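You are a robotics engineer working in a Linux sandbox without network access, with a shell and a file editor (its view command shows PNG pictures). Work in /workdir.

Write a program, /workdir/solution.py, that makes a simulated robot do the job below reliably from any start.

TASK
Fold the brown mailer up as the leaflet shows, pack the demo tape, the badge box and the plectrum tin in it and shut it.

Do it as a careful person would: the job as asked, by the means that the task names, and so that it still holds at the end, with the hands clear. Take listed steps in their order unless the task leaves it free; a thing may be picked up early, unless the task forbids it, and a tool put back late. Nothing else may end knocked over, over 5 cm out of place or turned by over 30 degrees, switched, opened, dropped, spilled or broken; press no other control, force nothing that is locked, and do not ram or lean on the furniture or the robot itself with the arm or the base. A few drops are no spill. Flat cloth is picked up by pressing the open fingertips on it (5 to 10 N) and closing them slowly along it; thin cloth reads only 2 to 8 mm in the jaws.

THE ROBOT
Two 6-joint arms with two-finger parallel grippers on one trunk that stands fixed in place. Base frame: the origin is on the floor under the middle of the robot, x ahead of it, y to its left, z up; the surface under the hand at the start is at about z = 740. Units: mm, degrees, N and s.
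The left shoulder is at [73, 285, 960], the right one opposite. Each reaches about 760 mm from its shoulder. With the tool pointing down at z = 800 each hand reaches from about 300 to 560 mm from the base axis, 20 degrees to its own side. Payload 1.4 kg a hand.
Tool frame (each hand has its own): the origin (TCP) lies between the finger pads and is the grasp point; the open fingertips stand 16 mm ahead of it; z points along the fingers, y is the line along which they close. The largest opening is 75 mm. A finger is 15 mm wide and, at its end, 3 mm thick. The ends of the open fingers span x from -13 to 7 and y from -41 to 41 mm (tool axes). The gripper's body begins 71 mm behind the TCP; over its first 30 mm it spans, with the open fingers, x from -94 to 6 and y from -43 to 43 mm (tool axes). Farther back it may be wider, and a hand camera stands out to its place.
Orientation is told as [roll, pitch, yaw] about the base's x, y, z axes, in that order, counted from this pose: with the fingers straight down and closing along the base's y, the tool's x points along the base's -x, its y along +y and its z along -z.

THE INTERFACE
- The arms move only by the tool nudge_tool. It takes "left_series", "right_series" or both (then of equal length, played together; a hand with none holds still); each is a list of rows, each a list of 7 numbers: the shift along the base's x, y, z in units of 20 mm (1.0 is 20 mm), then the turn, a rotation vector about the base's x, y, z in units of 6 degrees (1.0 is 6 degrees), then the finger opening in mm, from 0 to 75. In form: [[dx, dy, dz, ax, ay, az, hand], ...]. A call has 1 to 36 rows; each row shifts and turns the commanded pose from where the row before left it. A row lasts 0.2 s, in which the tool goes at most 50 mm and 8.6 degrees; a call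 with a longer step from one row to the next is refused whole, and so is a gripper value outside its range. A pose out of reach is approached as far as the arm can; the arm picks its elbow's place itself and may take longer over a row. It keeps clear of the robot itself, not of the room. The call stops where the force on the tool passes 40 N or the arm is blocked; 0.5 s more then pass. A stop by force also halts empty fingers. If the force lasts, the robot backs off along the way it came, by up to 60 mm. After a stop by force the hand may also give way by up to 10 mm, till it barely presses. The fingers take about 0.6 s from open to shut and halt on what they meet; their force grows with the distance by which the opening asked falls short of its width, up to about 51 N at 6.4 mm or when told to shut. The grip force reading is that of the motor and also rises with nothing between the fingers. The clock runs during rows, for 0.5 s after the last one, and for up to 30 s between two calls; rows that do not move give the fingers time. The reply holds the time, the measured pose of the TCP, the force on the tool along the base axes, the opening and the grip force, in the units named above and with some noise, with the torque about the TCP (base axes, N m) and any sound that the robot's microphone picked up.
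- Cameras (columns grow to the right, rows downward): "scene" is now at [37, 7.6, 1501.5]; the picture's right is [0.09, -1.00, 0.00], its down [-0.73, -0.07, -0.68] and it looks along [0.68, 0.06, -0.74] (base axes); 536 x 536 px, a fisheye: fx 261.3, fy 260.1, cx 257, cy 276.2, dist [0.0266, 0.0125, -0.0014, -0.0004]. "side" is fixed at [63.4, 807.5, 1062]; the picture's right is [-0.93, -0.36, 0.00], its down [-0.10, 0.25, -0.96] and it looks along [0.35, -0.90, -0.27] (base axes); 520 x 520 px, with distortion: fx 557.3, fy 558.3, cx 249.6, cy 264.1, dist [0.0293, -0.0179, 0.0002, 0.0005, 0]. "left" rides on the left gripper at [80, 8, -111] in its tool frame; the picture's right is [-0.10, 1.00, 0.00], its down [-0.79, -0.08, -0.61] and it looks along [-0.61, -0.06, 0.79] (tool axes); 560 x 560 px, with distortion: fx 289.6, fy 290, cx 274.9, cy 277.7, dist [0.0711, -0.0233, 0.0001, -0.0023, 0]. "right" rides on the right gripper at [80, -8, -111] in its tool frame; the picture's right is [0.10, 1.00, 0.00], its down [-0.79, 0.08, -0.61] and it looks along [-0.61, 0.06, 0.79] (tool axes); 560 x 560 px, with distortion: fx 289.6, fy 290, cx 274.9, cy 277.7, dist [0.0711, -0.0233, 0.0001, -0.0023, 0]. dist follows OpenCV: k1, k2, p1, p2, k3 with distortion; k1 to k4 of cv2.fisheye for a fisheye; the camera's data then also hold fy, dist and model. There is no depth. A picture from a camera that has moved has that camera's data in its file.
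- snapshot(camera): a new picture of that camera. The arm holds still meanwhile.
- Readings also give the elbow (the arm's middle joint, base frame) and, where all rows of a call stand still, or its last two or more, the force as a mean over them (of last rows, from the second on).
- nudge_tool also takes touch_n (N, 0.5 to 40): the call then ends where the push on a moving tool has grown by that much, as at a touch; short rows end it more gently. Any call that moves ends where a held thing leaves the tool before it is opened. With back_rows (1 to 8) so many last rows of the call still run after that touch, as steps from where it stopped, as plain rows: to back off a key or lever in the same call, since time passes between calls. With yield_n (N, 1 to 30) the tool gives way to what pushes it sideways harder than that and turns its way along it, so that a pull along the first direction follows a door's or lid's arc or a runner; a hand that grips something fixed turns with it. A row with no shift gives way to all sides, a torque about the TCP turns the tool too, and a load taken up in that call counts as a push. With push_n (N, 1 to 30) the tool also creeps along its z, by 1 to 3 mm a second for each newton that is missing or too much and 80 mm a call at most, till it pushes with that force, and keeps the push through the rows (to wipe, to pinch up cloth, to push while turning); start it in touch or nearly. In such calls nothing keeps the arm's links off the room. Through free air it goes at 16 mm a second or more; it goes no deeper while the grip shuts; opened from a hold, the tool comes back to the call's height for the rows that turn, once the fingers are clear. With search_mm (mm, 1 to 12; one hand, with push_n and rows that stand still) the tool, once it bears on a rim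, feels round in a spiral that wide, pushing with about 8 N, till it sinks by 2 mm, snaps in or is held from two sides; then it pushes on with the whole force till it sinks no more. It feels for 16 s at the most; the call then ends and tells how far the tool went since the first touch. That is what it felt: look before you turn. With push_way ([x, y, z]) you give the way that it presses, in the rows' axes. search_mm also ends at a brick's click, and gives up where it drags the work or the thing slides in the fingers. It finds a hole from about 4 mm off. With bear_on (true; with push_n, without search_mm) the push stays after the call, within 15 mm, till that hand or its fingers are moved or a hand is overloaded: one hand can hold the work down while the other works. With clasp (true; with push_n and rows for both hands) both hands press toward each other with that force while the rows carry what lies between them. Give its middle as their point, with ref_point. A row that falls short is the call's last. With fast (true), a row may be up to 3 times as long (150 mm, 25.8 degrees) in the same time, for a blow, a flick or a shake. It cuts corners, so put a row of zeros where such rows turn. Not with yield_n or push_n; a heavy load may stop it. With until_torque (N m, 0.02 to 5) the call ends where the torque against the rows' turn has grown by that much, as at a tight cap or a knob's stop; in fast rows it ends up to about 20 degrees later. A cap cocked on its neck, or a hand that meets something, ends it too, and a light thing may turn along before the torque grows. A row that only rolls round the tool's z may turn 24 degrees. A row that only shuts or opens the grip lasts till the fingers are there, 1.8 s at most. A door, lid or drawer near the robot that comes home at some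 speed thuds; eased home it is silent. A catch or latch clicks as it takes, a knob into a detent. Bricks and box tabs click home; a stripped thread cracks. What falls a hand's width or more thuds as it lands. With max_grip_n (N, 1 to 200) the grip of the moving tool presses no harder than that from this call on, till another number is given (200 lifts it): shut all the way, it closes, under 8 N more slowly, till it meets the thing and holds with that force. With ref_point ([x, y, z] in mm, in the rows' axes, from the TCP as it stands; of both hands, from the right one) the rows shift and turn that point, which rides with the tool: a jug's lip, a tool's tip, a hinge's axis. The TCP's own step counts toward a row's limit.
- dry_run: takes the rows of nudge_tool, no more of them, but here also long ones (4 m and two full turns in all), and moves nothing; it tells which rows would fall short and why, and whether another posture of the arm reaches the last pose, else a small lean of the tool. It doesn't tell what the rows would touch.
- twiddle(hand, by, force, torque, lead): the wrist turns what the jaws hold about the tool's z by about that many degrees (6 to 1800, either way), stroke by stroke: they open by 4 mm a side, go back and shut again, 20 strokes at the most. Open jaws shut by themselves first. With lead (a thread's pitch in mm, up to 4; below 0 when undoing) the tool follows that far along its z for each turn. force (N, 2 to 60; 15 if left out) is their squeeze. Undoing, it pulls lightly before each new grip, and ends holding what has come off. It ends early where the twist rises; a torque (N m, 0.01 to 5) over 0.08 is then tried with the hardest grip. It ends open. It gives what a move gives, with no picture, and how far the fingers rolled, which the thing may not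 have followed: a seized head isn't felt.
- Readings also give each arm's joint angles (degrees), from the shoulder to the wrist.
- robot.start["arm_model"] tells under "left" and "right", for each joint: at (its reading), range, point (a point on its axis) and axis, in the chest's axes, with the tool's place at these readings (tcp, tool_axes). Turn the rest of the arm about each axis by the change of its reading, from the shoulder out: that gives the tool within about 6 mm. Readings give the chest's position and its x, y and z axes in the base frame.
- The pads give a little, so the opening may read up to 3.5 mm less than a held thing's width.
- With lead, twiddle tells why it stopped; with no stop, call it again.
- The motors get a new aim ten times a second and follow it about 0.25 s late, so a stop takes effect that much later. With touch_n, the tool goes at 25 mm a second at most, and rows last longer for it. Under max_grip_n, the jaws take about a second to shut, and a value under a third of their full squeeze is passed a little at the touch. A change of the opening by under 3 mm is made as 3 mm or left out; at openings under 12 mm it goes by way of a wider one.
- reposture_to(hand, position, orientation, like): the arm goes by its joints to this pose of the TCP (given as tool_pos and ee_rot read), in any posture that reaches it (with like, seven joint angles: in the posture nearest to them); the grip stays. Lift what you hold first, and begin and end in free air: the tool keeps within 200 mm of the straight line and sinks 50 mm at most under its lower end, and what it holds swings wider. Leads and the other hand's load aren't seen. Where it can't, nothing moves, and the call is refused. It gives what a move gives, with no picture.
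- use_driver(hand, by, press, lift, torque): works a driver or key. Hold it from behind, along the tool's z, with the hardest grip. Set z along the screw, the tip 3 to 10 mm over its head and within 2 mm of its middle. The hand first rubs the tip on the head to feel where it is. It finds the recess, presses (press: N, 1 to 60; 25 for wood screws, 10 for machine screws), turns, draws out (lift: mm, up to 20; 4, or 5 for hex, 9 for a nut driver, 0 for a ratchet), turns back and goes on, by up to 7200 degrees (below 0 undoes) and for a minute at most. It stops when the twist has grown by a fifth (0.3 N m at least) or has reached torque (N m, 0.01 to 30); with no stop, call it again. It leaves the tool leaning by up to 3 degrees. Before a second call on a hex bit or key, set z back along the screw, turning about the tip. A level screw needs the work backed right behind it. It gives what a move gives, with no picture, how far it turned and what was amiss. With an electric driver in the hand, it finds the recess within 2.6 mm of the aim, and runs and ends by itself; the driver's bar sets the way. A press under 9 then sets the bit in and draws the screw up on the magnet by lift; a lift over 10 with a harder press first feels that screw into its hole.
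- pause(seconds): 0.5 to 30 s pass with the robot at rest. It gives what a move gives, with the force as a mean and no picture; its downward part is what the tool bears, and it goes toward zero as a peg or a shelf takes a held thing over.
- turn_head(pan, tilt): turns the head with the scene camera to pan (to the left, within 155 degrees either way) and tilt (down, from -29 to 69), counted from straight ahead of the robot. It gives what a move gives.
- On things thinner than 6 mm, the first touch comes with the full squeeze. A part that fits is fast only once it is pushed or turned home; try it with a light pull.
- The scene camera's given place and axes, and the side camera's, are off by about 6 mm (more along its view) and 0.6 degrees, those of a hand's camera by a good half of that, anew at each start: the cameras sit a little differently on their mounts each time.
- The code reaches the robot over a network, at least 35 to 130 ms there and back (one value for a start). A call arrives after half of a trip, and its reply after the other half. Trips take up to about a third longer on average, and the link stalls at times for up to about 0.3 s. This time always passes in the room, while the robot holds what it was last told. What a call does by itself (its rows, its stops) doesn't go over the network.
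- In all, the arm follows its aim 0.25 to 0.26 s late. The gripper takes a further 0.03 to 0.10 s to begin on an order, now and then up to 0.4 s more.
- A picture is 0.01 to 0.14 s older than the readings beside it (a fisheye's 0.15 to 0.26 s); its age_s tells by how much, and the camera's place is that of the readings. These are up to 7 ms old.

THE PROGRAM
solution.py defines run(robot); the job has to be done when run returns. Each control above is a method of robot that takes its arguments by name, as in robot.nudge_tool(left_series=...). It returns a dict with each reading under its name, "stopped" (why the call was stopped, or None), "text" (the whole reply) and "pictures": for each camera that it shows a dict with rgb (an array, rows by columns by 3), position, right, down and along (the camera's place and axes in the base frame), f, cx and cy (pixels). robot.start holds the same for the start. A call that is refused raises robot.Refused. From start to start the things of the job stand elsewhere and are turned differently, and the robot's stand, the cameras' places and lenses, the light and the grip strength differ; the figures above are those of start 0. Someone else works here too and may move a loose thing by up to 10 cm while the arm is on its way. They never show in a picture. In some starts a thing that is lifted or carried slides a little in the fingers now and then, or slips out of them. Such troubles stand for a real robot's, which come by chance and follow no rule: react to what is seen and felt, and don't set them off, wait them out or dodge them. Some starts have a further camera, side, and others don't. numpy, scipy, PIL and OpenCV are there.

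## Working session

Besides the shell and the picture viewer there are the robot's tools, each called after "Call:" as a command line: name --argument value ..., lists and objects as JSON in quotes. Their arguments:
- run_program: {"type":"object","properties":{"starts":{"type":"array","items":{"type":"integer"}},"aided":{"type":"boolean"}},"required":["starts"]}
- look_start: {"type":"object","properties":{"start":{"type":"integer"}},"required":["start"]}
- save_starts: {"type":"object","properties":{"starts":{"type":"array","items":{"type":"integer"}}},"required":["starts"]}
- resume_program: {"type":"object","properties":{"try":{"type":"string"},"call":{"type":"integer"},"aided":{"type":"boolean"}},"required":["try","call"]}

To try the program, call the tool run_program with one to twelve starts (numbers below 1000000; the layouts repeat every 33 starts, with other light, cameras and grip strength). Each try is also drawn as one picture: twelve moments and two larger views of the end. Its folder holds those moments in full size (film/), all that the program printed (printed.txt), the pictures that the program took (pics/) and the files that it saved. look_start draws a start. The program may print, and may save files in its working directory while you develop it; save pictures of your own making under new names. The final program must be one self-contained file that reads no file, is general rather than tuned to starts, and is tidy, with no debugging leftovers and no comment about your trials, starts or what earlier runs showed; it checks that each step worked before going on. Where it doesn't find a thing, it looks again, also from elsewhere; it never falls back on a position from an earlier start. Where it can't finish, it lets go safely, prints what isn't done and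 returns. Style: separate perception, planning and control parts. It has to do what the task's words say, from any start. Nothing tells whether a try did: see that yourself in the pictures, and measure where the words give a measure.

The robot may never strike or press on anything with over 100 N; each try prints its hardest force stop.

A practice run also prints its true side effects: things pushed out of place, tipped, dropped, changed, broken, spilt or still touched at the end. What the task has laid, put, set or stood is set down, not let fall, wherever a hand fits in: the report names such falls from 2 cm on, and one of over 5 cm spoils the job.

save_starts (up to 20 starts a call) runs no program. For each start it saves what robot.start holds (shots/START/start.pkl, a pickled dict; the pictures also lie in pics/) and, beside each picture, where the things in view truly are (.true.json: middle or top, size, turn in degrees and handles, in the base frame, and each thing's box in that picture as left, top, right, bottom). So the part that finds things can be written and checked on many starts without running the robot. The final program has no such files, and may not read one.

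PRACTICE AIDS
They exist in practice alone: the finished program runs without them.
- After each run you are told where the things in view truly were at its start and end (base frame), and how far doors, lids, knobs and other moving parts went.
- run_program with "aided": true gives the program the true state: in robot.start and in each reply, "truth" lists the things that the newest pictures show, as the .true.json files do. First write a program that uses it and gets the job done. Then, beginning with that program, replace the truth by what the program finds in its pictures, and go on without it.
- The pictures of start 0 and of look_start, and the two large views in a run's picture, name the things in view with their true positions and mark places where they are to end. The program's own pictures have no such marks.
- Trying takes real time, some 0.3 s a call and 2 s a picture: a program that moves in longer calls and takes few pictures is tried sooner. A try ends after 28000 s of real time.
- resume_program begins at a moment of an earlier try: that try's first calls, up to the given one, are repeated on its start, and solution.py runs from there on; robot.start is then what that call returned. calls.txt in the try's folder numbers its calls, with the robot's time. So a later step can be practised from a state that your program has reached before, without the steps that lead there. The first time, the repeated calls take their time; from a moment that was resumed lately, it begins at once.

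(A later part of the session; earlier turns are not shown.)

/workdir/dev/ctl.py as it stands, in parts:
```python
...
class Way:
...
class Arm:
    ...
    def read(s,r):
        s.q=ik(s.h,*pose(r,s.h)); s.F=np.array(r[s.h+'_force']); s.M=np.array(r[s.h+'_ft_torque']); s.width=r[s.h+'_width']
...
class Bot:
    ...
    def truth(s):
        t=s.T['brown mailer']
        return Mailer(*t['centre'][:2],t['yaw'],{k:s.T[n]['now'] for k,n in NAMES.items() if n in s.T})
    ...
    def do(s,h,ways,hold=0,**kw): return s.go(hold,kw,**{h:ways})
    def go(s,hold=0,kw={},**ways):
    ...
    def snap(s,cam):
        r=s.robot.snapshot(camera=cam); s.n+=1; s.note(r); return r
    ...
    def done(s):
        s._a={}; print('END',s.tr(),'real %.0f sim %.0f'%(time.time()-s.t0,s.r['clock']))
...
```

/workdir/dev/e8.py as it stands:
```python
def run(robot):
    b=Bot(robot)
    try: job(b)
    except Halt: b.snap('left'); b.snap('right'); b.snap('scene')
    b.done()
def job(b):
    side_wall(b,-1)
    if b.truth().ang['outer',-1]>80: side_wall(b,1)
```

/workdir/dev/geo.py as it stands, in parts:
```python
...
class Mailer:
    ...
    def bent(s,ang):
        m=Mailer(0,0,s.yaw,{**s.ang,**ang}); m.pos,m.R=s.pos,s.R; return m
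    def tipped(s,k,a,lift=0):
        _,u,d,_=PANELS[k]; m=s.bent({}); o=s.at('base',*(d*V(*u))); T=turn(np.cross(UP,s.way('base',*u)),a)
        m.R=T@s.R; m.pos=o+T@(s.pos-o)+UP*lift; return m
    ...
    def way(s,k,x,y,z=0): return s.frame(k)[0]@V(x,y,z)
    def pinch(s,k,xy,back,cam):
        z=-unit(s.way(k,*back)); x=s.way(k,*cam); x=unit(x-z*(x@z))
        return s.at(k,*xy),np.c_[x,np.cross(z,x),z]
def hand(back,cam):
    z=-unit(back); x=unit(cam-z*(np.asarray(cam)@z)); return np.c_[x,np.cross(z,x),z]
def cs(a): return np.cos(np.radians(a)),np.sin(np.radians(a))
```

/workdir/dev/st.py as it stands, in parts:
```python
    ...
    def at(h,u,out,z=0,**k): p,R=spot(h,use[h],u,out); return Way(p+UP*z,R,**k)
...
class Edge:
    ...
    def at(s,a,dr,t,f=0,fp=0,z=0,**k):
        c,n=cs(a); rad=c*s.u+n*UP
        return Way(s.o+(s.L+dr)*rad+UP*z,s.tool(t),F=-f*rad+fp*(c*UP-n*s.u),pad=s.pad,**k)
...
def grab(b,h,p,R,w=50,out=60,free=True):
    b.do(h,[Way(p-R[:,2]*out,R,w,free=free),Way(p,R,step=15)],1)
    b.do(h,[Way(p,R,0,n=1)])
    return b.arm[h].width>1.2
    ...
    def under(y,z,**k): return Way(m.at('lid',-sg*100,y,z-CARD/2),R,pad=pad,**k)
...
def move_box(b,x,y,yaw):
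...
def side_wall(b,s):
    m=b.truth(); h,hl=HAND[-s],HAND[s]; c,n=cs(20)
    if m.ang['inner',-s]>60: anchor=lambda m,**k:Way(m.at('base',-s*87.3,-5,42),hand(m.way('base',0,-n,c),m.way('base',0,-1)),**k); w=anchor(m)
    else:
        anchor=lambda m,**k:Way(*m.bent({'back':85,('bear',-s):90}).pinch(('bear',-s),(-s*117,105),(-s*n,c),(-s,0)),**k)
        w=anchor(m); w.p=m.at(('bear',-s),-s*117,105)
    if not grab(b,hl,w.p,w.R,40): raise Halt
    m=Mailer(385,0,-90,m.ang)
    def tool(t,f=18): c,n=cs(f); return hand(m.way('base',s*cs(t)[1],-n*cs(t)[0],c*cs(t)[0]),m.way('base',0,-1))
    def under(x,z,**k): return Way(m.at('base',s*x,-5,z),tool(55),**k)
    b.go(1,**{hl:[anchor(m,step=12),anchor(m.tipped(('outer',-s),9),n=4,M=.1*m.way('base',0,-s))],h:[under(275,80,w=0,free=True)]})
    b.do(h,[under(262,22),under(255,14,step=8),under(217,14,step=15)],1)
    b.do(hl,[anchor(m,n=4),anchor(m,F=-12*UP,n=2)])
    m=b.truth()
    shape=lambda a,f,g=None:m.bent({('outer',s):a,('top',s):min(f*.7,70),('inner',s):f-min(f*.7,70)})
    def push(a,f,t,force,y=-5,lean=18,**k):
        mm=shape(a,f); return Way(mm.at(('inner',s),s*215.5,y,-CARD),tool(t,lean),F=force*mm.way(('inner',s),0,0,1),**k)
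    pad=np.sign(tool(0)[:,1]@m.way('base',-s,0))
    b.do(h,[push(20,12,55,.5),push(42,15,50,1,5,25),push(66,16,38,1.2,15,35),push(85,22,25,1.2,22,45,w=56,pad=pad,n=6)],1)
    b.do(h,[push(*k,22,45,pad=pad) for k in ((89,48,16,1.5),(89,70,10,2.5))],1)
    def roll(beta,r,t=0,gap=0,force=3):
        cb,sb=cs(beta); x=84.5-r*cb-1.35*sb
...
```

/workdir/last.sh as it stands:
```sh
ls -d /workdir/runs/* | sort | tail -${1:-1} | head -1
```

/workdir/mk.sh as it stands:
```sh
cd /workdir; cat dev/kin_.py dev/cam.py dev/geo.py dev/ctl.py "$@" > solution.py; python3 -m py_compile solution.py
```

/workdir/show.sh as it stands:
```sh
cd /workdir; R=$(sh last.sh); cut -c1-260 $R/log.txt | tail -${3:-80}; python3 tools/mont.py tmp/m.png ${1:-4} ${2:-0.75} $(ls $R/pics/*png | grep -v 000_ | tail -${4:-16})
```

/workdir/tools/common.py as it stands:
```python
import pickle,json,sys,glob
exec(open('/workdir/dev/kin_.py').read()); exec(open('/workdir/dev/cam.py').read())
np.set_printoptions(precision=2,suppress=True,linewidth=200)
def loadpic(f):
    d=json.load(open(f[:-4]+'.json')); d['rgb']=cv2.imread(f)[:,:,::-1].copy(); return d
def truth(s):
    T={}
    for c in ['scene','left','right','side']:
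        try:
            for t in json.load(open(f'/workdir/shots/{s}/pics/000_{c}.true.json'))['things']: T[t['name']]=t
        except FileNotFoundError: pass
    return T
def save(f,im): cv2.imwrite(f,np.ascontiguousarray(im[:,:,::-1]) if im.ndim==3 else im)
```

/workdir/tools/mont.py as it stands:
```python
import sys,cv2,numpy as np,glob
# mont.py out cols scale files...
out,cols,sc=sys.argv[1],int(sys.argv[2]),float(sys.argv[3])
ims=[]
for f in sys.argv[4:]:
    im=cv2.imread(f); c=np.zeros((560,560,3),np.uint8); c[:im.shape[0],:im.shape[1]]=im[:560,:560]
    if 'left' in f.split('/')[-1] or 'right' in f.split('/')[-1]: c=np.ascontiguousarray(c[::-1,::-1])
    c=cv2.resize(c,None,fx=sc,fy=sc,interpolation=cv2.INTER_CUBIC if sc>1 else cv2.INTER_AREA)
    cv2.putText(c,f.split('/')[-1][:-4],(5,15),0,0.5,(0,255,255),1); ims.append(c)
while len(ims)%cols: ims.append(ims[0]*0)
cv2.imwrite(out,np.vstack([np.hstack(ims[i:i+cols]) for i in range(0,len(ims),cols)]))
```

```bash
cd /workdir; cat runs/041_start31/log.txt | cut -c1-250; ls runs/041_start31 runs/041_start31/pics; cat tools/chk.py
```

```text
resumed /workdir/runs/039_start31/state.pkl 113
114 r(85,35,52) F(-0,-0,0) e(-2,-3,-2) r(-0,0,-0) w40.0 [347 -2 -92] front=82 back=77 lid=-44 fear+=90 bear+=90 inner+=0 wing+=-1 fear-=90 bear-=88 outer-?=1 top-?=0 inner-?=0 wing-?=-1  
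115 r(87,35,52) F(1,-1,2) e(-2,-3,-2) r(-0,0,-0) w1.9 [347 0 -92]   
116 r(95,34,52) F(-0,1,1) e(-2,2,2) r(1,-0,-0) w1.9 l(-273,-8,78) F(1,0,1) e(-0,-3,-2) r(-0,0,-0) w0.0 [347 0 -92 T8] back=78 outer+=8 fear-?=90 bear-?=88 top-=0 inner-=0  
117 l(-217,-6,13) F(-1,1,-0) e(-1,-2,-1) r(-0,0,0) w0.0 [346 0 -92 T8]   
118 r(87,32,50) F(-0,-0,11) e(-2,-1,-0) r(0,0,-0) w1.9 [345 -1 -92 T1] bear+=91 outer+=1 outer-=10 top-=6 inner-=5  
119 l(-134,3,119) F(-2,0,-2) e(-2,-2,1) r(-0,-0,-0) w0.0 [342 -3 -90 T3] front?=82 back=81 lid?=-44 bear+=93 outer+=2 fear-=90 bear-=88 outer-=66 top-=7 inner-=6  
120 l(-86,0,125) F(-1,-1,-0) e(1,-3,1) r(0,-1,-0) w56.1 [342 -3 -90 T1] back=78 outer+=1 bear-=90 outer-=90 top-=6 inner-=5  
121 l(-61,1,112) F(-2,-1,2) e(-2,-1,-0) r(-0,-0,-0) w55.8 [342 -3 -90] bear+=92 fear-=98 bear-=96 outer-=91 top-=25 inner-=14  
122 l(-48,1,97) F(-1,-2,1) e(-0,-1,-1) r(-0,-0,-0) w56.1 [342 -3 -90] top-=48  
123 l(-44,1,72) F(-1,0,3) e(-1,-1,-0) r(0,-0,-0) w53.0 [342 -3 -90] front=81 fear-=91 bear-=95 outer-=90 top-=67 inner-=28  
125 l(-48,0,59) F(-2,-1,3) e(-3,-1,-2) r(0,0,0) w50.2 [342 -3 -90] fear-=90 bear-=94 outer-=89 top-=70 inner-=45  
126 l(-53,1,49) F(-2,-1,3) e(-1,-0,1) r(-0,-0,-0) w40.6 [342 -3 -90] bear-=93 top-=67 inner-=64  
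127 l(-64,4,40) F(-0,-0,2) e(-1,2,2) r(1,0,-0) w30.1 [342 -3 -90] outer-=90 top-=60 inner-=90  
128 l(-75,4,39) F(-1,-1,5) e(-1,2,5) r(0,0,1) w18.3 [342 -4 -90] fear-=91 bear-=92 top-=56 inner-=109 stopped in row 4 (left hand): the held thing left the tool; the commanded pose is now the measured one 
END [342 -4 -90] front=81 back=78 lid?=-44 fear+=90 bear+=92 outer+=1 wing+=-1 fear-=90 bear-=92 outer-=90 top-=56 inner-=109 wing-?=-1 real 57 sim 344
runs/041_start31:
calls.txt
film
film.png
log.txt
pics
printed.txt
solution.py
state.pkl

runs/041_start31/pics:
170_left.json
170_left.png
175_left.json
175_left.png
176_right.json
176_right.png
177_scene.json
177_scene.png
exec(open('/workdir/tools/common.py').read()); exec(open('/workdir/dev/geo.py').read())
from scipy.spatial import cKDTree
np.set_printoptions(precision=0,suppress=True,linewidth=200)
TIP=V(0,0,16)
def _box(lo,hi,d=7):
    ax=[np.linspace(a,b,int((b-a)/d)+2) for a,b in zip(lo,hi)]; G=np.stack(np.meshgrid(*ax,indexing='ij'),-1).reshape(-1,3)
    return G[(np.isclose(G,lo)|np.isclose(G,hi)).any(1)]
def _cyl(a,b,r,d=10):
    a,b=V(*a),V(*b); z=unit(b-a); x=unit(np.cross(z,[.3,.5,.8])); y=np.cross(z,x)
    t=np.linspace(0,2*np.pi,int(6.3*r/d)+1); ring=r*(np.outer(np.cos(t),x)+np.outer(np.sin(t),y))
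    return np.concatenate([a+(b-a)*u+ring for u in np.linspace(0,1,int(np.linalg.norm(b-a)/d)+2)]+[a+ring/2,b+ring/2])
_F=[]
for z in np.arange(16,-59,-3.):
    x0=np.interp(-z,[-16,28,42,48],[-6,-50,-75,-95]); t=3+(16-z)*21/66
    for x in np.linspace(x0,6,int((6-x0)/4)+2): _F+=[(x,0,z),(x,t*np.interp(x,[-95,-40,6],[.5,1,1]),z)]
_F=np.array(_F)
_B=np.concatenate([_box((-97,-47,-85),(8,47,-58)),_box((-94,-20,-112),(-72,20,-85)),_cyl((-44,0,-85),(-44,0,-195),30)])
_C=np.concatenate([_box((73,-20,-137),(103,20,-107)),_cyl((-14,0,-124),(75,0,-124),7,6)])
def cloud(h,p,R,w=0,t=TIP):
    p=p-R@t; q=ik(h,p,R)
    out={'fing':np.r_[_F+[0,w/2,0],_F*[1,-1,1]-[0,w/2,0]]@R.T+p,'body':_B@R.T+p,'cam':_C@R.T+p}
    if q is not None:
        P=fk(h,q,True)[2]; a=Rz(-SG[h]*q[0])@Ry(q[1]+q[2]+q[3])@[-1,0,0]
        out['wrist']=np.r_[_cyl(P[3]+35*a,P[3]+100*a,35),_cyl(P[2],P[3],35)]; out['arm']=_cyl(P[1],P[2],42,16)
    return out,q
def pdist(m,k,P):
    R,p=m.frame(k); L=(P-p)@R; poly=np.array(PANELS[k][3],float); a=poly; e=np.roll(poly,-1,0)-a
    d=L[:,None,:2]-a; u=np.clip((d*e).sum(-1)/(e*e).sum(-1),0,1); dist=np.linalg.norm(d-u[...,None]*e,axis=-1).min(1)
    cr=((a[:,1]>L[:,None,1])!=((a+e)[:,1]>L[:,None,1]))&(L[:,None,0]<a[:,0]+e[:,0]*d[...,1]/(e[:,1]+1e-12))
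    dist[cr.sum(1)%2==1]=0
    return np.hypot(dist,L[:,2]).min()-1.35
def check(label,h,p,R,m=None,w=0,t=TIP,skip=(),other=None,lim=14):
    c,q=cloud(h,p,R,w,t); s=f'{label:>10} {h[0]} mg{margin(h,p-R@t,R):4.0f} q{q} '
    for n,P in c.items():
        z=P[:,2].min()-740
        if z<lim and n!='fing': s+=f' {n}-table:{z:.0f}'
        pl=np.linalg.norm(np.maximum(np.c_[P[:,0]-172,abs(P[:,1])-400,P[:,2]-850],0),axis=1).min()
        if pl<25: s+=f' {n}-platf:{pl:.0f}'
        if m:
            for k in PANELS:
                if n=='fing' and k in skip: continue
                d=pdist(m,k,P)
                if d<lim: s+=f' {n}-{k if isinstance(k,str) else k[0]+"+-"[k[1]<0]}:{d:.0f}'
        if other is not None:
            for n2,P2 in other.items():
                d=cKDTree(P2).query(P)[0].min()
                if d<25: s+=f' {n}/{n2}:{d:.0f}'
    print(s); return c
def draw(scenes,f='/workdir/tmp/m.png',S=.8):
    cols=[]
    for m,cl in scenes:
        col=[]
        for A in (V(0,-1,0,-1,0,0),V(0,-1,0,0,0,-1),V(1,0,0,0,0,-1)):
            A=A.reshape(2,3); im=np.full((300,380,3),255,np.uint8); o=m.pos+[0,0,110]
            px=lambda P:np.int32((P-o)@A.T*S*.7+[190,150])
            for c,colr in zip(cl,((200,0,0),(0,0,200))):
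                for P in c.values():
                    u=px(P); u=u[(u>=0).all(1)&(u<[380,300]).all(1)]; im[u[:,1],u[:,0]]=colr
            for k in PANELS: cv2.polylines(im,[px(np.array([m.at(k,*v) for v in PANELS[k][3]]))],True,(0,140,0),1)
            col.append(im)
        cols.append(np.vstack(col))
    save(f,np.hstack(cols))
```

```bash
cd /workdir; cat tmp/p4.py; tail -30 runs/043_start31/log.txt | cut -c1-250; ls runs/04[1-4]*/pics; cat runs/043_start31/printed.txt | tail -20
```

```text
exec(open('/workdir/tools/chk.py').read())
np.set_printoptions(precision=0)
m0=Mailer(408,-102,-10,{'front':81}); c,n=cs(35)
for a,l in ((110,-62),(116,-69),(122,-74),(55,-5),(45,0)):
    m=m0.bent({'back':a,'lid':l}); p,R=m.pinch('lid',(-104,197),(-n,c),(-1,0)); C=check(f'{a}','left',p,R)
    print({k:(v.min(0),v.max(0)) for k,v in C.items() if k in('cam','wrist')})
resumed /workdir/runs/041_start31/state.pkl 128
129 l(-85,7,37) F(-2,-2,7) e(-2,-8,5) r(-2,1,-1) w18.0 [349 -4 -92] front=81 back=79 lid?=-44 fear+=90 bear+=91 outer+=1 wing+=-1 fear-=90 bear-=90 outer-=90 top-=56 inner-=111 wing-?=-1  
131 l(-86,7,36) F(0,-1,2) e(-1,-7,14) r(-1,1,-1) w18.0 [350 -5 -92] fear-=89 inner-=112 stopped in row 1 (left hand): the held thing left the tool; the commanded pose is now the measured one 
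132 l(-86,11,16) F(0,-0,5) e(-3,-1,-2) r(0,0,0) w17.4 [352 -3 -92] outer+=0 fear-=90 top-=54 inner-=118  
133 l(-88,12,17) F(-1,-0,1) e(-2,1,-2) r(0,1,-0) w11.5 [354 -4 -91] back=80 inner-=123 stopped in row 3 (left hand): the held thing left the tool; the commanded pose is now the measured one 
135 l(-89,12,16) F(1,1,0) e(-1,0,-2) r(0,1,-0) w8.4 [354 -5 -91] bear+=92 top-=57 inner-=122 stopped in row 5 (left hand): the held thing left the tool; the commanded pose is now the measured one 
136 l(-90,10,14) F(2,-0,12) e(-1,-3,-4) r(-0,1,-0) w8.4 [354 -6 -90]   ["ed as far as the arm can: row 4 (row 4: the arm would meet the robot's body; short by 13.0 mm and 3.0 degrees)"]
END [354 -6 -90] front=81 back=80 lid?=-44 fear+=90 bear+=92 outer+=0 wing+=-1 fear-=90 bear-=90 outer-=90 top-=57 inner-=122 wing-?=-1 real 23 sim 353
runs/041_start31/pics:
170_left.json
170_left.png
175_left.json
175_left.png
176_right.json
176_right.png
177_scene.json
177_scene.png

runs/042_start31/pics:
177_left.json
177_left.png
179_left.json
179_left.png
181_left.json
181_left.png
184_scene.json
184_scene.png

runs/043_start31/pics:
178_left.json
178_left.png
182_left.json
182_left.png
185_left.json
185_left.png
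186_right.json
186_right.png
187_scene.json
187_scene.png

runs/044_start31/pics:
170_left.json
170_left.png
174_left.json
174_left.png
176_left.json
176_left.png
179_scene.json
179_scene.png
```

View /workdir/runs/041_start31/film.png

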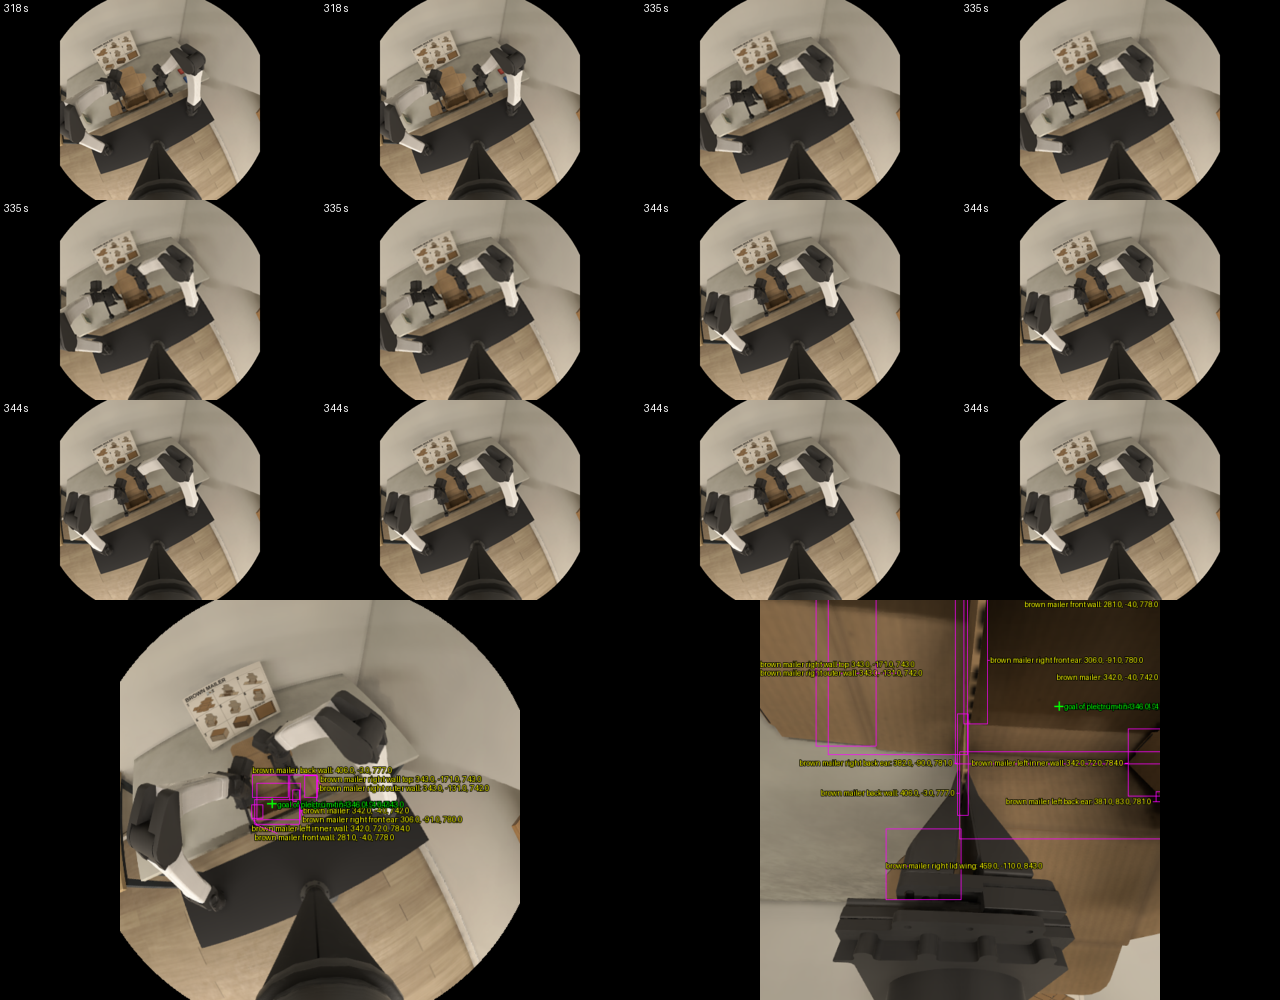

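```bash
cd /workdir; sed -i 's/    m=Mailer(385,0,-90,m.ang)\n//' dev/st.py; python3 - <<'E'
s=open('dev/st.py').read()
s=s.replace("    m=Mailer(385,0,-90,m.ang)\n","")
open('dev/st.py','w').write(s)
open('dev/e8.py','w').write('''def run(robot):
    b=Bot(robot)
    try: job(b)
    except Halt: b.snap('left'); b.snap('right'); b.snap('scene')
    b.done()
def job(b):
    move_box(b,385,0,-90); b.snap('scene')
    side_wall(b,-1)
    if b.truth().ang['outer',-1]>80: side_wall(b,1)
''')
E
sh mk.sh dev/st.py dev/e8.py; tail -5 runs/039_start31/calls.txt | cut -c1-150; grep -n "^113" runs/039_start31/log.txt | cut -c1-200; sed -n '108,116p' runs/044_start31/calls.txt | cut -c1-120; head -3 runs/044_start31/log.txt | cut -c1-200
```

```text
110 315.5 s nudge_tool
111 317.5 s nudge_tool
112 317.5 s snapshot
113 320.3 s nudge_tool
114 320.3 s snapshot
33:113 l(-362,-61,210) F(1,1,-1) e(-2,-1,1) r(0,0,-0) w29.8 r(356,-35,208) F(-0,-2,-1) e(-3,-0,-1) r(0,0,-0) w0.0 [347 -2 -92] front?=82 back?=77 lid?=-44 inner+=0 wing+=-1 top-=0 inner-=0  
108 309.6 s nudge_tool
109 313.1 s pause
110 315.5 s nudge_tool
111 317.5 s nudge_tool
112 317.5 s snapshot
113 320.3 s nudge_tool
114 323.4 s nudge_tool
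115 324.4 s nudge_tool
116 326.8 s nudge_tool
resumed /workdir/runs/039_start31/state.pkl 113
114 r(83,35,52) F(-1,0,0) e(-4,-4,-2) r(-0,0,-0) w40.0 [347 -2 -92] front=82 back=77 lid=-44 fear+=90 bear+=90 inner+=0 wing+=-1 fear-=90 bear-=88 outer-?=1 top-?=0 inner-?=0 wing-?=-1  
115 r(88,34,52) F(-0,-0,3) e(-3,-3,-2) r(-0,0,0) w1.9 [347 1 -91]   
```

Call:
resume_program --try "039_start31" --call 113 --aided true

```text
start 31: the program ran to its end; ended at 371 s after 26 calls; force stops 0; side effects: none; picture: runs/045_start31/film.png
truly, at the start (base frame, mm): brown mailer middle [425.0, -23.0, 741.0], turned -86.0 degrees; demo tape middle [535.0, 317.0, 775.0], turned -55.0 degrees; brown mailer inside top [429.0, -23.0, 743.0], turned -86.0 degrees; badge box middle [358.0, -341.0, 749.0], turned 90.0 degrees; plectrum tin middle [563.0, -209.0, 748.0], turned 96.0 degrees; brown mailer left front ear middle [326.0, 82.0, 741.0], turned to -0.0 degrees (shut 90.0, open 0.0); brown mailer left outer wall middle [416.0, 104.0, 741.0], turned to -0.0 degrees (shut 90.0, open 0.0); brown mailer left wall top middle [413.0, 144.0, 741.0], turned to 0.0 degrees (shut 90.0, open 0.0); brown mailer front wall middle [333.0, -30.0, 741.0], turned to -0.0 degrees (shut 90.0, open 0.0); brown mailer left inner wall middle [410.0, 183.0, 741.0], turned to 0.0 degrees (shut 90.0, open 0.0); brown mailer right front ear middle [342.0, -142.0, 741.0], turned to -0.0 degrees (shut 90.0, open 0.0); brown mailer right inner wall middle [441.0, -229.0, 741.0], turned to 0.0 degrees (shut 90.0, open 0.0); brown mailer right wall top middle [438.0, -190.0, 741.0], turned to 0.0 degrees (shut 90.0, open 0.0); brown mailer right outer wall middle [435.0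, -150.0, 741.0], turned to -0.0 degrees (shut 90.0, open 0.0); brown mailer left back ear middle [508.0, 96.0, 741.0], turned to 0.0 degrees (shut 90.0, open 0.0); brown mailer back wall middle [518.0, -16.0, 741.0], turned to -0.0 degrees (shut 90.0, open 0.0)
truly, at the end (base frame, mm): brown mailer middle [384.0, -2.0, 741.0], turned -89.0 degrees; demo tape middle [377.0, 469.0, 775.0], turned 21.0 degrees; brown mailer inside top [388.0, -2.0, 743.0], turned -89.0 degrees; badge box middle [341.0, -495.0, 749.0], turned -180.0 degrees; plectrum tin middle [445.0, -492.0, 748.0], turned 0.0 degrees; brown mailer right inner wall middle [388.0, -209.0, 743.0], turned to 0.4 degrees (shut 90.0, open 0.0); brown mailer left wall top middle [381.0, 135.0, 801.0], turned to 31.6 degrees (shut 90.0, open 0.0); brown mailer left inner wall middle [382.0, 103.0, 819.0], turned to 73.6 degrees (shut 90.0, open 0.0); brown mailer right wall top middle [387.0, -170.0, 742.0], turned to -0.1 degrees (shut 90.0, open 0.0); brown mailer left outer wall middle [382.0, 112.0, 770.0], turned to 50.6 degrees (shut 90.0, open 0.0); brown mailer right front ear middle [348.0, -90.0, 780.0], turned to 90.2 degrees (shut 90.0, open 0.0); brown mailer left front ear middle [345.0, 85.0, 780.0], turned to 89.0 degrees (shut 90.0, open 0.0); brown mailer right outer wall middle [386.0, -130.0, 742.0], turned to 0.6 degrees (shut 90.0, open 0.0); brown mailer left lid wing middle [500.0, 107.0, 842.0], turned to -1.4 degrees (shut 90.0, open 0.0); brown mailer right lid wing middle [504.0, -107.0, 842.0], turned to -1.3 degrees (shut 90.0, open 0.0); brown mailer left back ear middle [422.0, 87.0, 781.0], turned to 87.8 degrees (shut 90.0, open 0.0)
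truly, parts that move: brown mailer left front ear turns from 90 (shut) to 0 (open) degrees: -0 at the start, -0 to 104.6 on the way, 89 at the end; brown mailer left outer wall turns from 90 (shut) to 0 (open) degrees: -0 at the start, -0 to 92.4 on the way, 50.6 at the end; brown mailer left wall top turns from 90 (shut) to 0 (open) degrees: 0 at the start, -0.5 to 56.1 on the way, 31.6 at the end; brown mailer front wall turns from 90 (shut) to 0 (open) degrees: -0 at the start, -0 to 81.5 on the way, 80.6 at the end; brown mailer left inner wall turns from 90 (shut) to 0 (open) degrees: 0 at the start, 0 to 124 on the way, 73.6 at the end; brown mailer right front ear turns from 90 (shut) to 0 (open) degrees: -0 at the start, -0 to 90.3 on the way, 90.2 at the end; brown mailer right inner wall turns from 90 (shut) to 0 (open) degrees: 0 at the start, 0 to 0.5 on the way, 0.4 at the end; brown mailer right wall top turns from 90 (shut) to 0 (open) degrees: 0 at the start, -0.1 to 0 on the way, -0.1 at the end
```

```bash
cd /workdir; sh show.sh 3 0.7 60 6
```

```text
resumed /workdir/runs/039_start31/state.pkl 113
move ('left', -1, 0) 1 55.0
114 l(-0,-64,48) F(0,0,1) e(-0,-0,0) r(-0,-0,-0) w49.9 [347 -2 -92] front=82 back=77 lid=-44 fear+=90 bear+=90 inner+?=0 wing+?=-1 fear-=90 bear-=88 outer-=1 top-=0 inner-?=0 wing-?=-1  
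115 l(-0,-64,47) F(1,0,3) e(-0,0,-0) r(-0,-0,-0) w2.5 [347 -2 -92] front=81 outer-=0  
116 l(-2,-63,48) F(-0,-0,-1) e(0,-1,1) r(-0,-0,-0) w2.5 [383 -2 -90] back=76  
117 l(-362,-84,209) F(0,2,1) e(0,-1,0) r(0,0,-0) w49.6 [383 -2 -90] front?=81 back?=76 lid?=-44 wing+=-1 bear-?=88 inner-=0 wing-=-1  
119 r(84,38,54) F(-0,-0,1) e(-3,-2,-0) r(-0,0,0) w40.0 [383 -2 -90] front=81 back=75 lid=-44 bear-=88 top-?=0 inner-?=0 wing-?=-1  
120 r(88,38,53) F(0,-1,2) e(-3,-2,-1) r(-0,0,0) w1.9 [383 2 -90]   
121 r(96,36,54) F(-1,1,0) e(-3,5,3) r(1,0,0) w1.9 l(-273,-6,78) F(0,-0,1) e(-1,-1,-2) r(0,0,0) w0.0 [383 1 -90 T9] back=77 bear+=89 outer+=9 fear-?=90 bear-?=88 top-=0 inner-=0  
122 l(-214,-11,13) F(-0,-1,-1) e(-2,-2,-1) r(-0,0,0) w0.0 [383 2 -91 T9] front?=81 outer-=1 inner-=1  
123 r(87,35,51) F(1,-1,11) e(-2,1,0) r(0,0,-0) w1.9 [382 0 -91 T2] front=81 back=78 bear+=90 outer+=1 outer-=10 top-=6 inner-=6  
124 l(-85,18,125) F(-1,1,-1) e(-0,-3,2) r(-0,-0,-0) w56.4 [383 1 -91 T5] front?=81 back=82 lid?=-44 bear+=89 outer+=2 fear-=90 bear-=90 outer-=90 top-=8 inner-=7  
125 l(-50,18,92) F(-2,-1,2) e(-5,-2,-5) r(-0,0,0) w56.1 [383 1 -92] back=76 outer+=1 fear-=105 bear-=100 outer-=92 top-=53 inner-=14  
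126 l(-59,22,41) F(-2,-1,5) e(-3,3,6) r(1,1,0) w33.8 [384 1 -92] front=81 bear+=88 fear-=97 bear-=96 outer-=91 top-=55 inner-=91  
128 l(-83,25,34) F(-3,-8,17) e(-3,7,16) r(3,1,0) w22.3 [385 0 -92] front?=81 back=77 fear-=90 bear-=91 outer-=90 top-=49 inner-=112  ['left@3']
130 l(-85,26,27) F(-1,-3,16) e(-1,9,10) r(3,0,1) w16.4 [387 0 -91 T1] back=78 bear+=89 bear-=90 top-=47 inner-=122  ['left@3']
132 l(-87,25,25) F(-1,-2,15) e(-0,8,9) r(3,0,0) w11.2 [387 0 -91] back=79 top-=51 inner-=124  
133 l(-88,24,23) F(-1,-3,24) e(-1,7,7) r(2,0,0) w10.8 [387 0 -91] top-=53 inner-=123  
134 l(-90,23,23) F(-1,-3,22) e(-2,6,7) r(2,1,-0) w8.1 [387 0 -91] back=80 top-=56  
136 l(-80,18,89) F(-1,1,-1) e(-2,-5,-6) r(-1,0,-0) w30.1 [384 -2 -89] bear+=91 fear-=89 bear-=88 outer-=60 top-=32 inner-=75 wing-=-1  
[384 -2 -89] 
138 l(-362,-83,207) F(-0,0,-2) e(2,-5,-1) r(-1,-0,-0) w30.1 r(357,-92,208) F(-1,1,-0) e(1,-2,-1) r(-1,-0,0) w35.0 [384 -2 -89] back?=80 bear+?=91 outer-=51 inner-=74  
[384 -2 -89] 
END [384 -2 -89] front?=81 back?=80 lid?=-44 fear+=90 bear+?=91 outer+=1 wing+=-1 fear-=89 bear-=88 outer-=51 top-=32 inner-=74 wing-=-1 real 94 sim 371
```

```bash
cd /workdir; python3 - <<'E'
s=open('dev/st.py').read()
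old=s[s.index("    if m.ang['inner',-s]>60: anchor"):s.index("    if not grab(b,hl,w.p,w.R,40)")]
new='''    if m.ang['inner',-s]>60: anchor=lambda m,**k:Way(m.at('base',-s*87.3,-5,42),hand(m.way('base',0,-n,c),m.way('base',0,-1)),**k)
    else: anchor=lambda m,**k:Way(*m.bent({('bear',-s):90}).pinch(('bear',-s),(-s*117,105),(-s*cs(28)[1],cs(28)[0]),(-s,0)),**k)
    w=anchor(m)
'''
s=s.replace(old,new)
s=s.replace("    b.do(hl,[anchor(m,n=4),anchor(m,F=-12*UP,n=2)])\n","    b.do(hl,[anchor(m,n=4),anchor(m.bent({'back':91}),F=-12*UP,n=5)])\n")
open('dev/st.py','w').write(s)
s=open('dev/e8.py').read().replace("    move_box(b,385,0,-90); b.snap('scene')\n","")
open('dev/e8.py','w').write(s)
E
sh mk.sh dev/st.py dev/e8.py; sed -n '116,120p' runs/045_start31/calls.txt
```

```text
116 328.0 s nudge_tool
117 333.2 s nudge_tool
118 333.2 s snapshot
119 336.8 s nudge_tool
120 337.8 s nudge_tool
```

Call:
resume_program --try "045_start31" --call 117 --aided true

```text
start 31: the program crashed; ended at 345 s after 5 calls; force stops 0; side effects: mo box right back ear is still touched; picture: runs/046_start31/film.png
truly, at the start (base frame, mm): brown mailer middle [425.0, -23.0, 741.0], turned -86.0 degrees; demo tape middle [535.0, 317.0, 775.0], turned -55.0 degrees; brown mailer inside top [429.0, -23.0, 743.0], turned -86.0 degrees; badge box middle [358.0, -341.0, 749.0], turned 90.0 degrees; plectrum tin middle [563.0, -209.0, 748.0], turned 96.0 degrees; brown mailer left front ear middle [326.0, 82.0, 741.0], turned to -0.0 degrees (shut 90.0, open 0.0); brown mailer left outer wall middle [416.0, 104.0, 741.0], turned to -0.0 degrees (shut 90.0, open 0.0); brown mailer left wall top middle [413.0, 144.0, 741.0], turned to 0.0 degrees (shut 90.0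, open 0.0); brown mailer front wall middle [333.0, -30.0, 741.0], turned to -0.0 degrees (shut 90.0, open 0.0); brown mailer left inner wall middle [410.0, 183.0, 741.0], turned to 0.0 degrees (shut 90.0, open 0.0); brown mailer right front ear middle [342.0, -142.0, 741.0], turned to -0.0 degrees (shut 90.0, open 0.0); brown mailer right inner wall middle [441.0, -229.0, 741.0], turned to 0.0 degrees (shut 90.0, open 0.0); brown mailer right wall top middle [438.0, -190.0, 741.0], turned to 0.0 degrees (shut 90.0, open 0.0); brown mailer right outer wall middle [435.0, -150.0, 741.0], turned to -0.0 degrees (shut 90.0, open 0.0); brown mailer left back ear middle [508.0, 96.0, 741.0], turned to 0.0 degrees (shut 90.0, open 0.0); brown mailer back wall middle [518.0, -16.0, 741.0], turned to -0.0 degrees (shut 90.0, open 0.0)
truly, at the end (base frame, mm): brown mailer middle [438.0, 23.0, 745.0], turned -117.0 degrees; demo tape middle [377.0, 469.0, 775.0], turned 21.0 degrees; brown mailer inside top [441.0, 21.0, 747.0], turned -117.0 degrees; badge box middle [341.0, -495.0, 749.0], turned -180.0 degrees; brown mailer right back ear middle [422.0, -82.0, 776.0], turned to 62.3 degrees (shut 90.0, open 0.0); brown mailer right front ear middle [364.0, -39.0, 780.0], turned to 90.3 degrees (shut 90.0, open 0.0); brown mailer right outer wall middle [380.0, -90.0, 742.0], turned to 2.6 degrees (shut 90.0, open 0.0); brown mailer right lid wing middle [469.0, -119.0, 853.0], turned to -1.3 degrees (shut 90.0, open 0.0); brown mailer right wall top middle [361.0, -126.0, 742.0], turned to -0.1 degrees (shut 90.0, open 0.0); brown mailer back wall middle [487.0, -4.0, 782.0], turned to 90.9 degrees (shut 90.0, open 0.0); brown mailer right inner wall middle [343.0,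 -161.0, 742.0], turned to 0.4 degrees (shut 90.0, open 0.0); brown mailer left front ear middle [444.0, 116.0, 788.0], turned to 89.7 degrees (shut 90.0, open 0.0); brown mailer front wall middle [382.0, 50.0, 781.0], turned to 80.8 degrees (shut 90.0, open 0.0); brown mailer lid middle [518.0, -24.0, 859.0], turned to -43.7 degrees (shut 90.0, open 0.0); brown mailer left wall top middle [515.0, 172.0, 753.0], turned to -0.5 degrees (shut 90.0, open 0.0); brown mailer left outer wall middle [496.0, 136.0, 751.0], turned to 0.4 degrees (shut 90.0, open 0.0)
truly, parts that move: brown mailer left front ear turns from 90 (shut) to 0 (open) degrees: -0 at the start, -0 to 89.8 on the way, 89.7 at the end; brown mailer left outer wall turns from 90 (shut) to 0 (open) degrees: -0 at the start, -0 to 0.6 on the way, 0.4 at the end; brown mailer left wall top turns from 90 (shut) to 0 (open) degrees: 0 at the start, -0.5 to 0 on the way, -0.5 at the end; brown mailer front wall turns from 90 (shut) to 0 (open) degrees: -0 at the start, -0 to 81.5 on the way, 80.8 at the end; brown mailer left inner wall turns from 90 (shut) to 0 (open) degrees: 0 at the start, 0 to 0.5 on the way, 0.5 at the end; brown mailer right front ear turns from 90 (shut) to 0 (open) degrees: -0 at the start, -0 to 90.3 on the way, 90.3 at the end; brown mailer right inner wall turns from 90 (shut) to 0 (open) degrees: 0 at the start, 0 to 0.5 on the way, 0.4 at the end; brown mailer right wall top turns from 90 (shut) to 0 (open) degrees: 0 at the start, -0.1 to 0 on the way, -0.1 at the end
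Traceback (most recent call last):
  File "solution.py", line 439, in run
    try: job(b)
         ~~~^^^
  File "solution.py", line 443, in job
    side_wall(b,-1)
    ~~~~~~~~~^^^^^^
  File "solution.py", line 423, in side_wall
    b.do(h,[push(20,12,55,.5),push(42,15,50,1,5,25),push(66,16,38,1.2,15,35),push(85,22,25,1.2,22,45,w=56,pad=pad,n=6)],1)
    ~~~~^^^^^^^^^^^^^^^^^^^^^^^^^^^^^^^^^^^^^^^^^^^^^^^^^^^^^^^^^^^^^^^^^^^^^^^^^^^^^^^^^^^^^^^^^^^^^^^^^^^^^^^^^^^^^^^^^^
  File "solution.py", line 205, in do
    def do(s,h,ways,hold=0,**kw): return s.go(hold,kw,**{h:ways})
                                         ~~~~^^^^^^^^^^^^^^^^^^^^
  File "solution.py", line 207, in go
    todo={h:[(*fk(h,q),w) for q,w in s.arm[h].plan(ws)] for h,ws in ways.items()}; rows=ways; bad=[]; extra=hold
                                     ~~~~~~~~~~~~~^^^^
  File "solution.py", line 157, in plan
    qb=s.solve(wp.p,wp.R,tip(1))
  File "solution.py", line 151, in solve
    q=ik(s.h,p-s.dp-R@t,R); return q-s.off-s.sag*grav(s.h,q-s.off)
                                   ~^~~~~~
TypeError: unsupported operand type(s) for -: 'NoneType' and 'float'
```

```bash
cd /workdir; sh show.sh 3 0.7 60 6
```

```text
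resumed /workdir/runs/045_start31/state.pkl 117
118 r(84,38,54) F(-1,1,0) e(-4,-2,-1) r(-0,0,-0) w40.0 [383 -2 -90] front=81 back=75 lid=-44 fear+=90 bear+=90 wing+=-1 fear-=90 bear-=88 top-?=0 inner-?=0 wing-?=-1  
119 r(89,39,53) F(-0,-0,2) e(-3,-2,-1) r(-0,0,-0) w1.9 [382 2 -90]   
120 r(106,47,54) F(-1,0,-0) e(-2,-3,-0) r(-0,0,0) w1.9 l(-186,-182,78) F(2,0,1) e(1,-2,-2) r(-0,0,-0) w0.0 [436 20 -121] back=72 bear+=57 outer+=1  
121 l(-138,-152,13) F(-1,1,0) e(-1,-2,-1) r(-0,-0,0) w0.0 [436 20 -121] bear-?=88  
122 r(107,22,45) F(-4,0,8) e(-7,-3,-3) r(-0,1,0) w1.9 [438 23 -117 T3] back=91 bear+=62 outer+=3 top-=0  ls: cannot access '/workdir/runs/046_start31/pics/*png': No such file or directory
Traceback (most recent call last):
  File "/workdir/tools/mont.py", line 11, in <module>
    cv2.imwrite(out,np.vstack([np.hstack(ims[i:i+cols]) for i in range(0,len(ims),cols)]))
                    ~~~~~~~~~^^^^^^^^^^^^^^^^^^^^^^^^^^^^^^^^^^^^^^^^^^^^^^^^^^^^^^^^^^^^
ValueError: need at least one array to concatenate
```

```bash
cd /workdir; cat runs/046_start31/calls.txt | tail -6; ls runs/046_start31/film; head -8 runs/044_start31/log.txt | cut -c1-220; diff runs/045_start31/solution.py runs/046_start31/solution.py
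```

```text
117 333.2 s nudge_tool
118 336.7 s nudge_tool
119 337.7 s nudge_tool
120 340.1 s nudge_tool
121 342.3 s nudge_tool
122 344.7 s nudge_tool
00_318s.png
01_318s.png
02_318s.png
03_337s.png
04_337s.png
05_337s.png
06_337s.png
07_337s.png
08_337s.png
09_345s.png
10_345s.png
11_345s.png
resumed /workdir/runs/039_start31/state.pkl 113
114 r(83,35,52) F(-1,0,0) e(-4,-4,-2) r(-0,0,-0) w40.0 [347 -2 -92] front=82 back=77 lid=-44 fear+=90 bear+=90 inner+=0 wing+=-1 fear-=90 bear-=88 outer-?=1 top-?=0 inner-?=0 wing-?=-1  
115 r(88,34,52) F(-0,-0,3) e(-3,-3,-2) r(-0,0,0) w1.9 [347 1 -91]   
116 r(104,40,51) F(-1,1,-0) e(-2,-2,1) r(0,-0,-0) w1.9 l(-220,-139,78) F(0,2,-0) e(0,-2,-2) r(-0,0,-0) w0.0 [420 19 -113 T3] back=75 bear+=66 outer+=3 fear-?=90 bear-?=88 top-=0 inner-=0  
117 l(-167,-116,13) F(-2,1,-0) e(-0,-2,-1) r(-0,0,0) w0.0 [420 19 -113 T3] front?=82 lid?=-44 fear-=90  
118 r(100,32,48) F(3,-1,10) e(-6,2,-3) r(0,1,-2) w2.2 [426 22 -111] back=78 bear+=70 outer-=1  
119 l(-80,17,123) F(-1,1,-0) e(5,-5,-1) r(-1,-1,-1) w56.1 [426 22 -111] bear-=88 top-?=0 inner-?=0 wing-=-1  
120 l(-43,8,85) F(-1,-1,-0) e(3,-14,-11) r(-3,0,-1) w56.1 [426 22 -111] front=81  
409,412c409,411
<     if m.ang['inner',-s]>60: anchor=lambda m,**k:Way(m.at('base',-s*87.3,-5,42),hand(m.way('base',0,-n,c),m.way('base',0,-1)),**k); w=anchor(m)
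<     else:
<         anchor=lambda m,**k:Way(*m.bent({'back':85,('bear',-s):90}).pinch(('bear',-s),(-s*117,105),(-s*n,c),(-s,0)),**k)
<         w=anchor(m); w.p=m.at(('bear',-s),-s*117,105)
---
>     if m.ang['inner',-s]>60: anchor=lambda m,**k:Way(m.at('base',-s*87.3,-5,42),hand(m.way('base',0,-n,c),m.way('base',0,-1)),**k)
>     else: anchor=lambda m,**k:Way(*m.bent({('bear',-s):90}).pinch(('bear',-s),(-s*117,105),(-s*cs(28)[1],cs(28)[0]),(-s,0)),**k)
>     w=anchor(m)
418c417
<     b.do(hl,[anchor(m,n=4),anchor(m,F=-12*UP,n=2)])
---
>     b.do(hl,[anchor(m,n=4),anchor(m.bent({'back':91}),F=-12*UP,n=5)])
444d442
<     move_box(b,385,0,-90); b.snap('scene')
```

View /workdir/runs/046_start31/film.png

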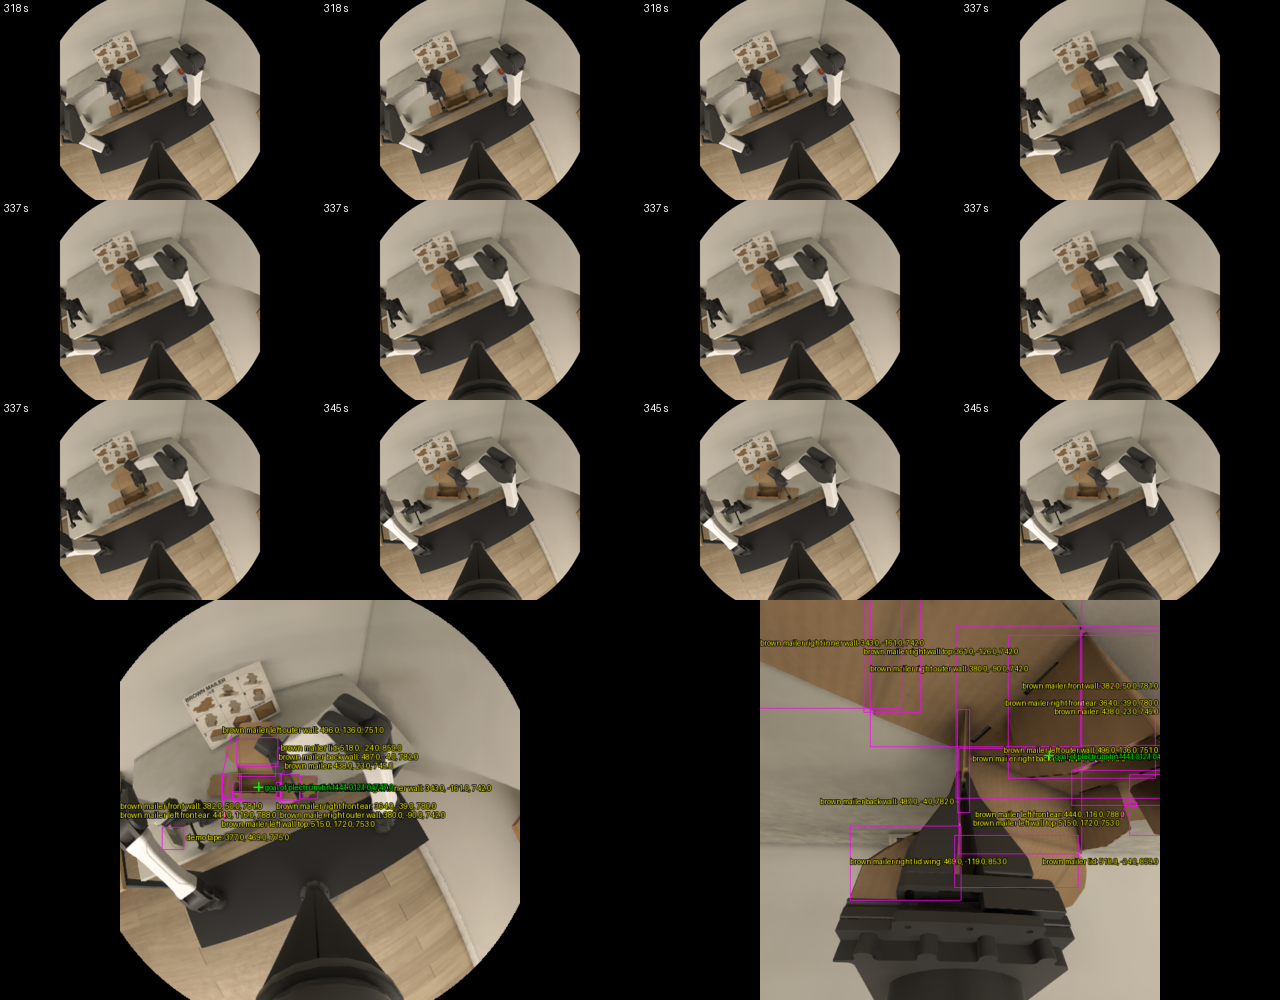

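```bash
cd /workdir; python3 - <<'E'
s=open('dev/st.py').read()
s=s.replace("""    b.go(1,**{hl:[anchor(m,step=12),anchor(m.tipped(('outer',-s),9),n=4,M=.1*m.way('base',0,-s))],h:[under(275,80,w=0,free=True)]})""",
"""    m=m.bent({'back':90})
    b.go(1,**{hl:[anchor(m,F=-5*UP,n=5),anchor(m.tipped(('outer',-s),9),F=-2*UP,n=4,M=.1*m.way('base',0,-s))],h:[under(275,80,w=0,free=True)]})""")
open('dev/st.py','w').write(s)
E
sh mk.sh dev/st.py dev/e8.py
```

```text
(no output)
```

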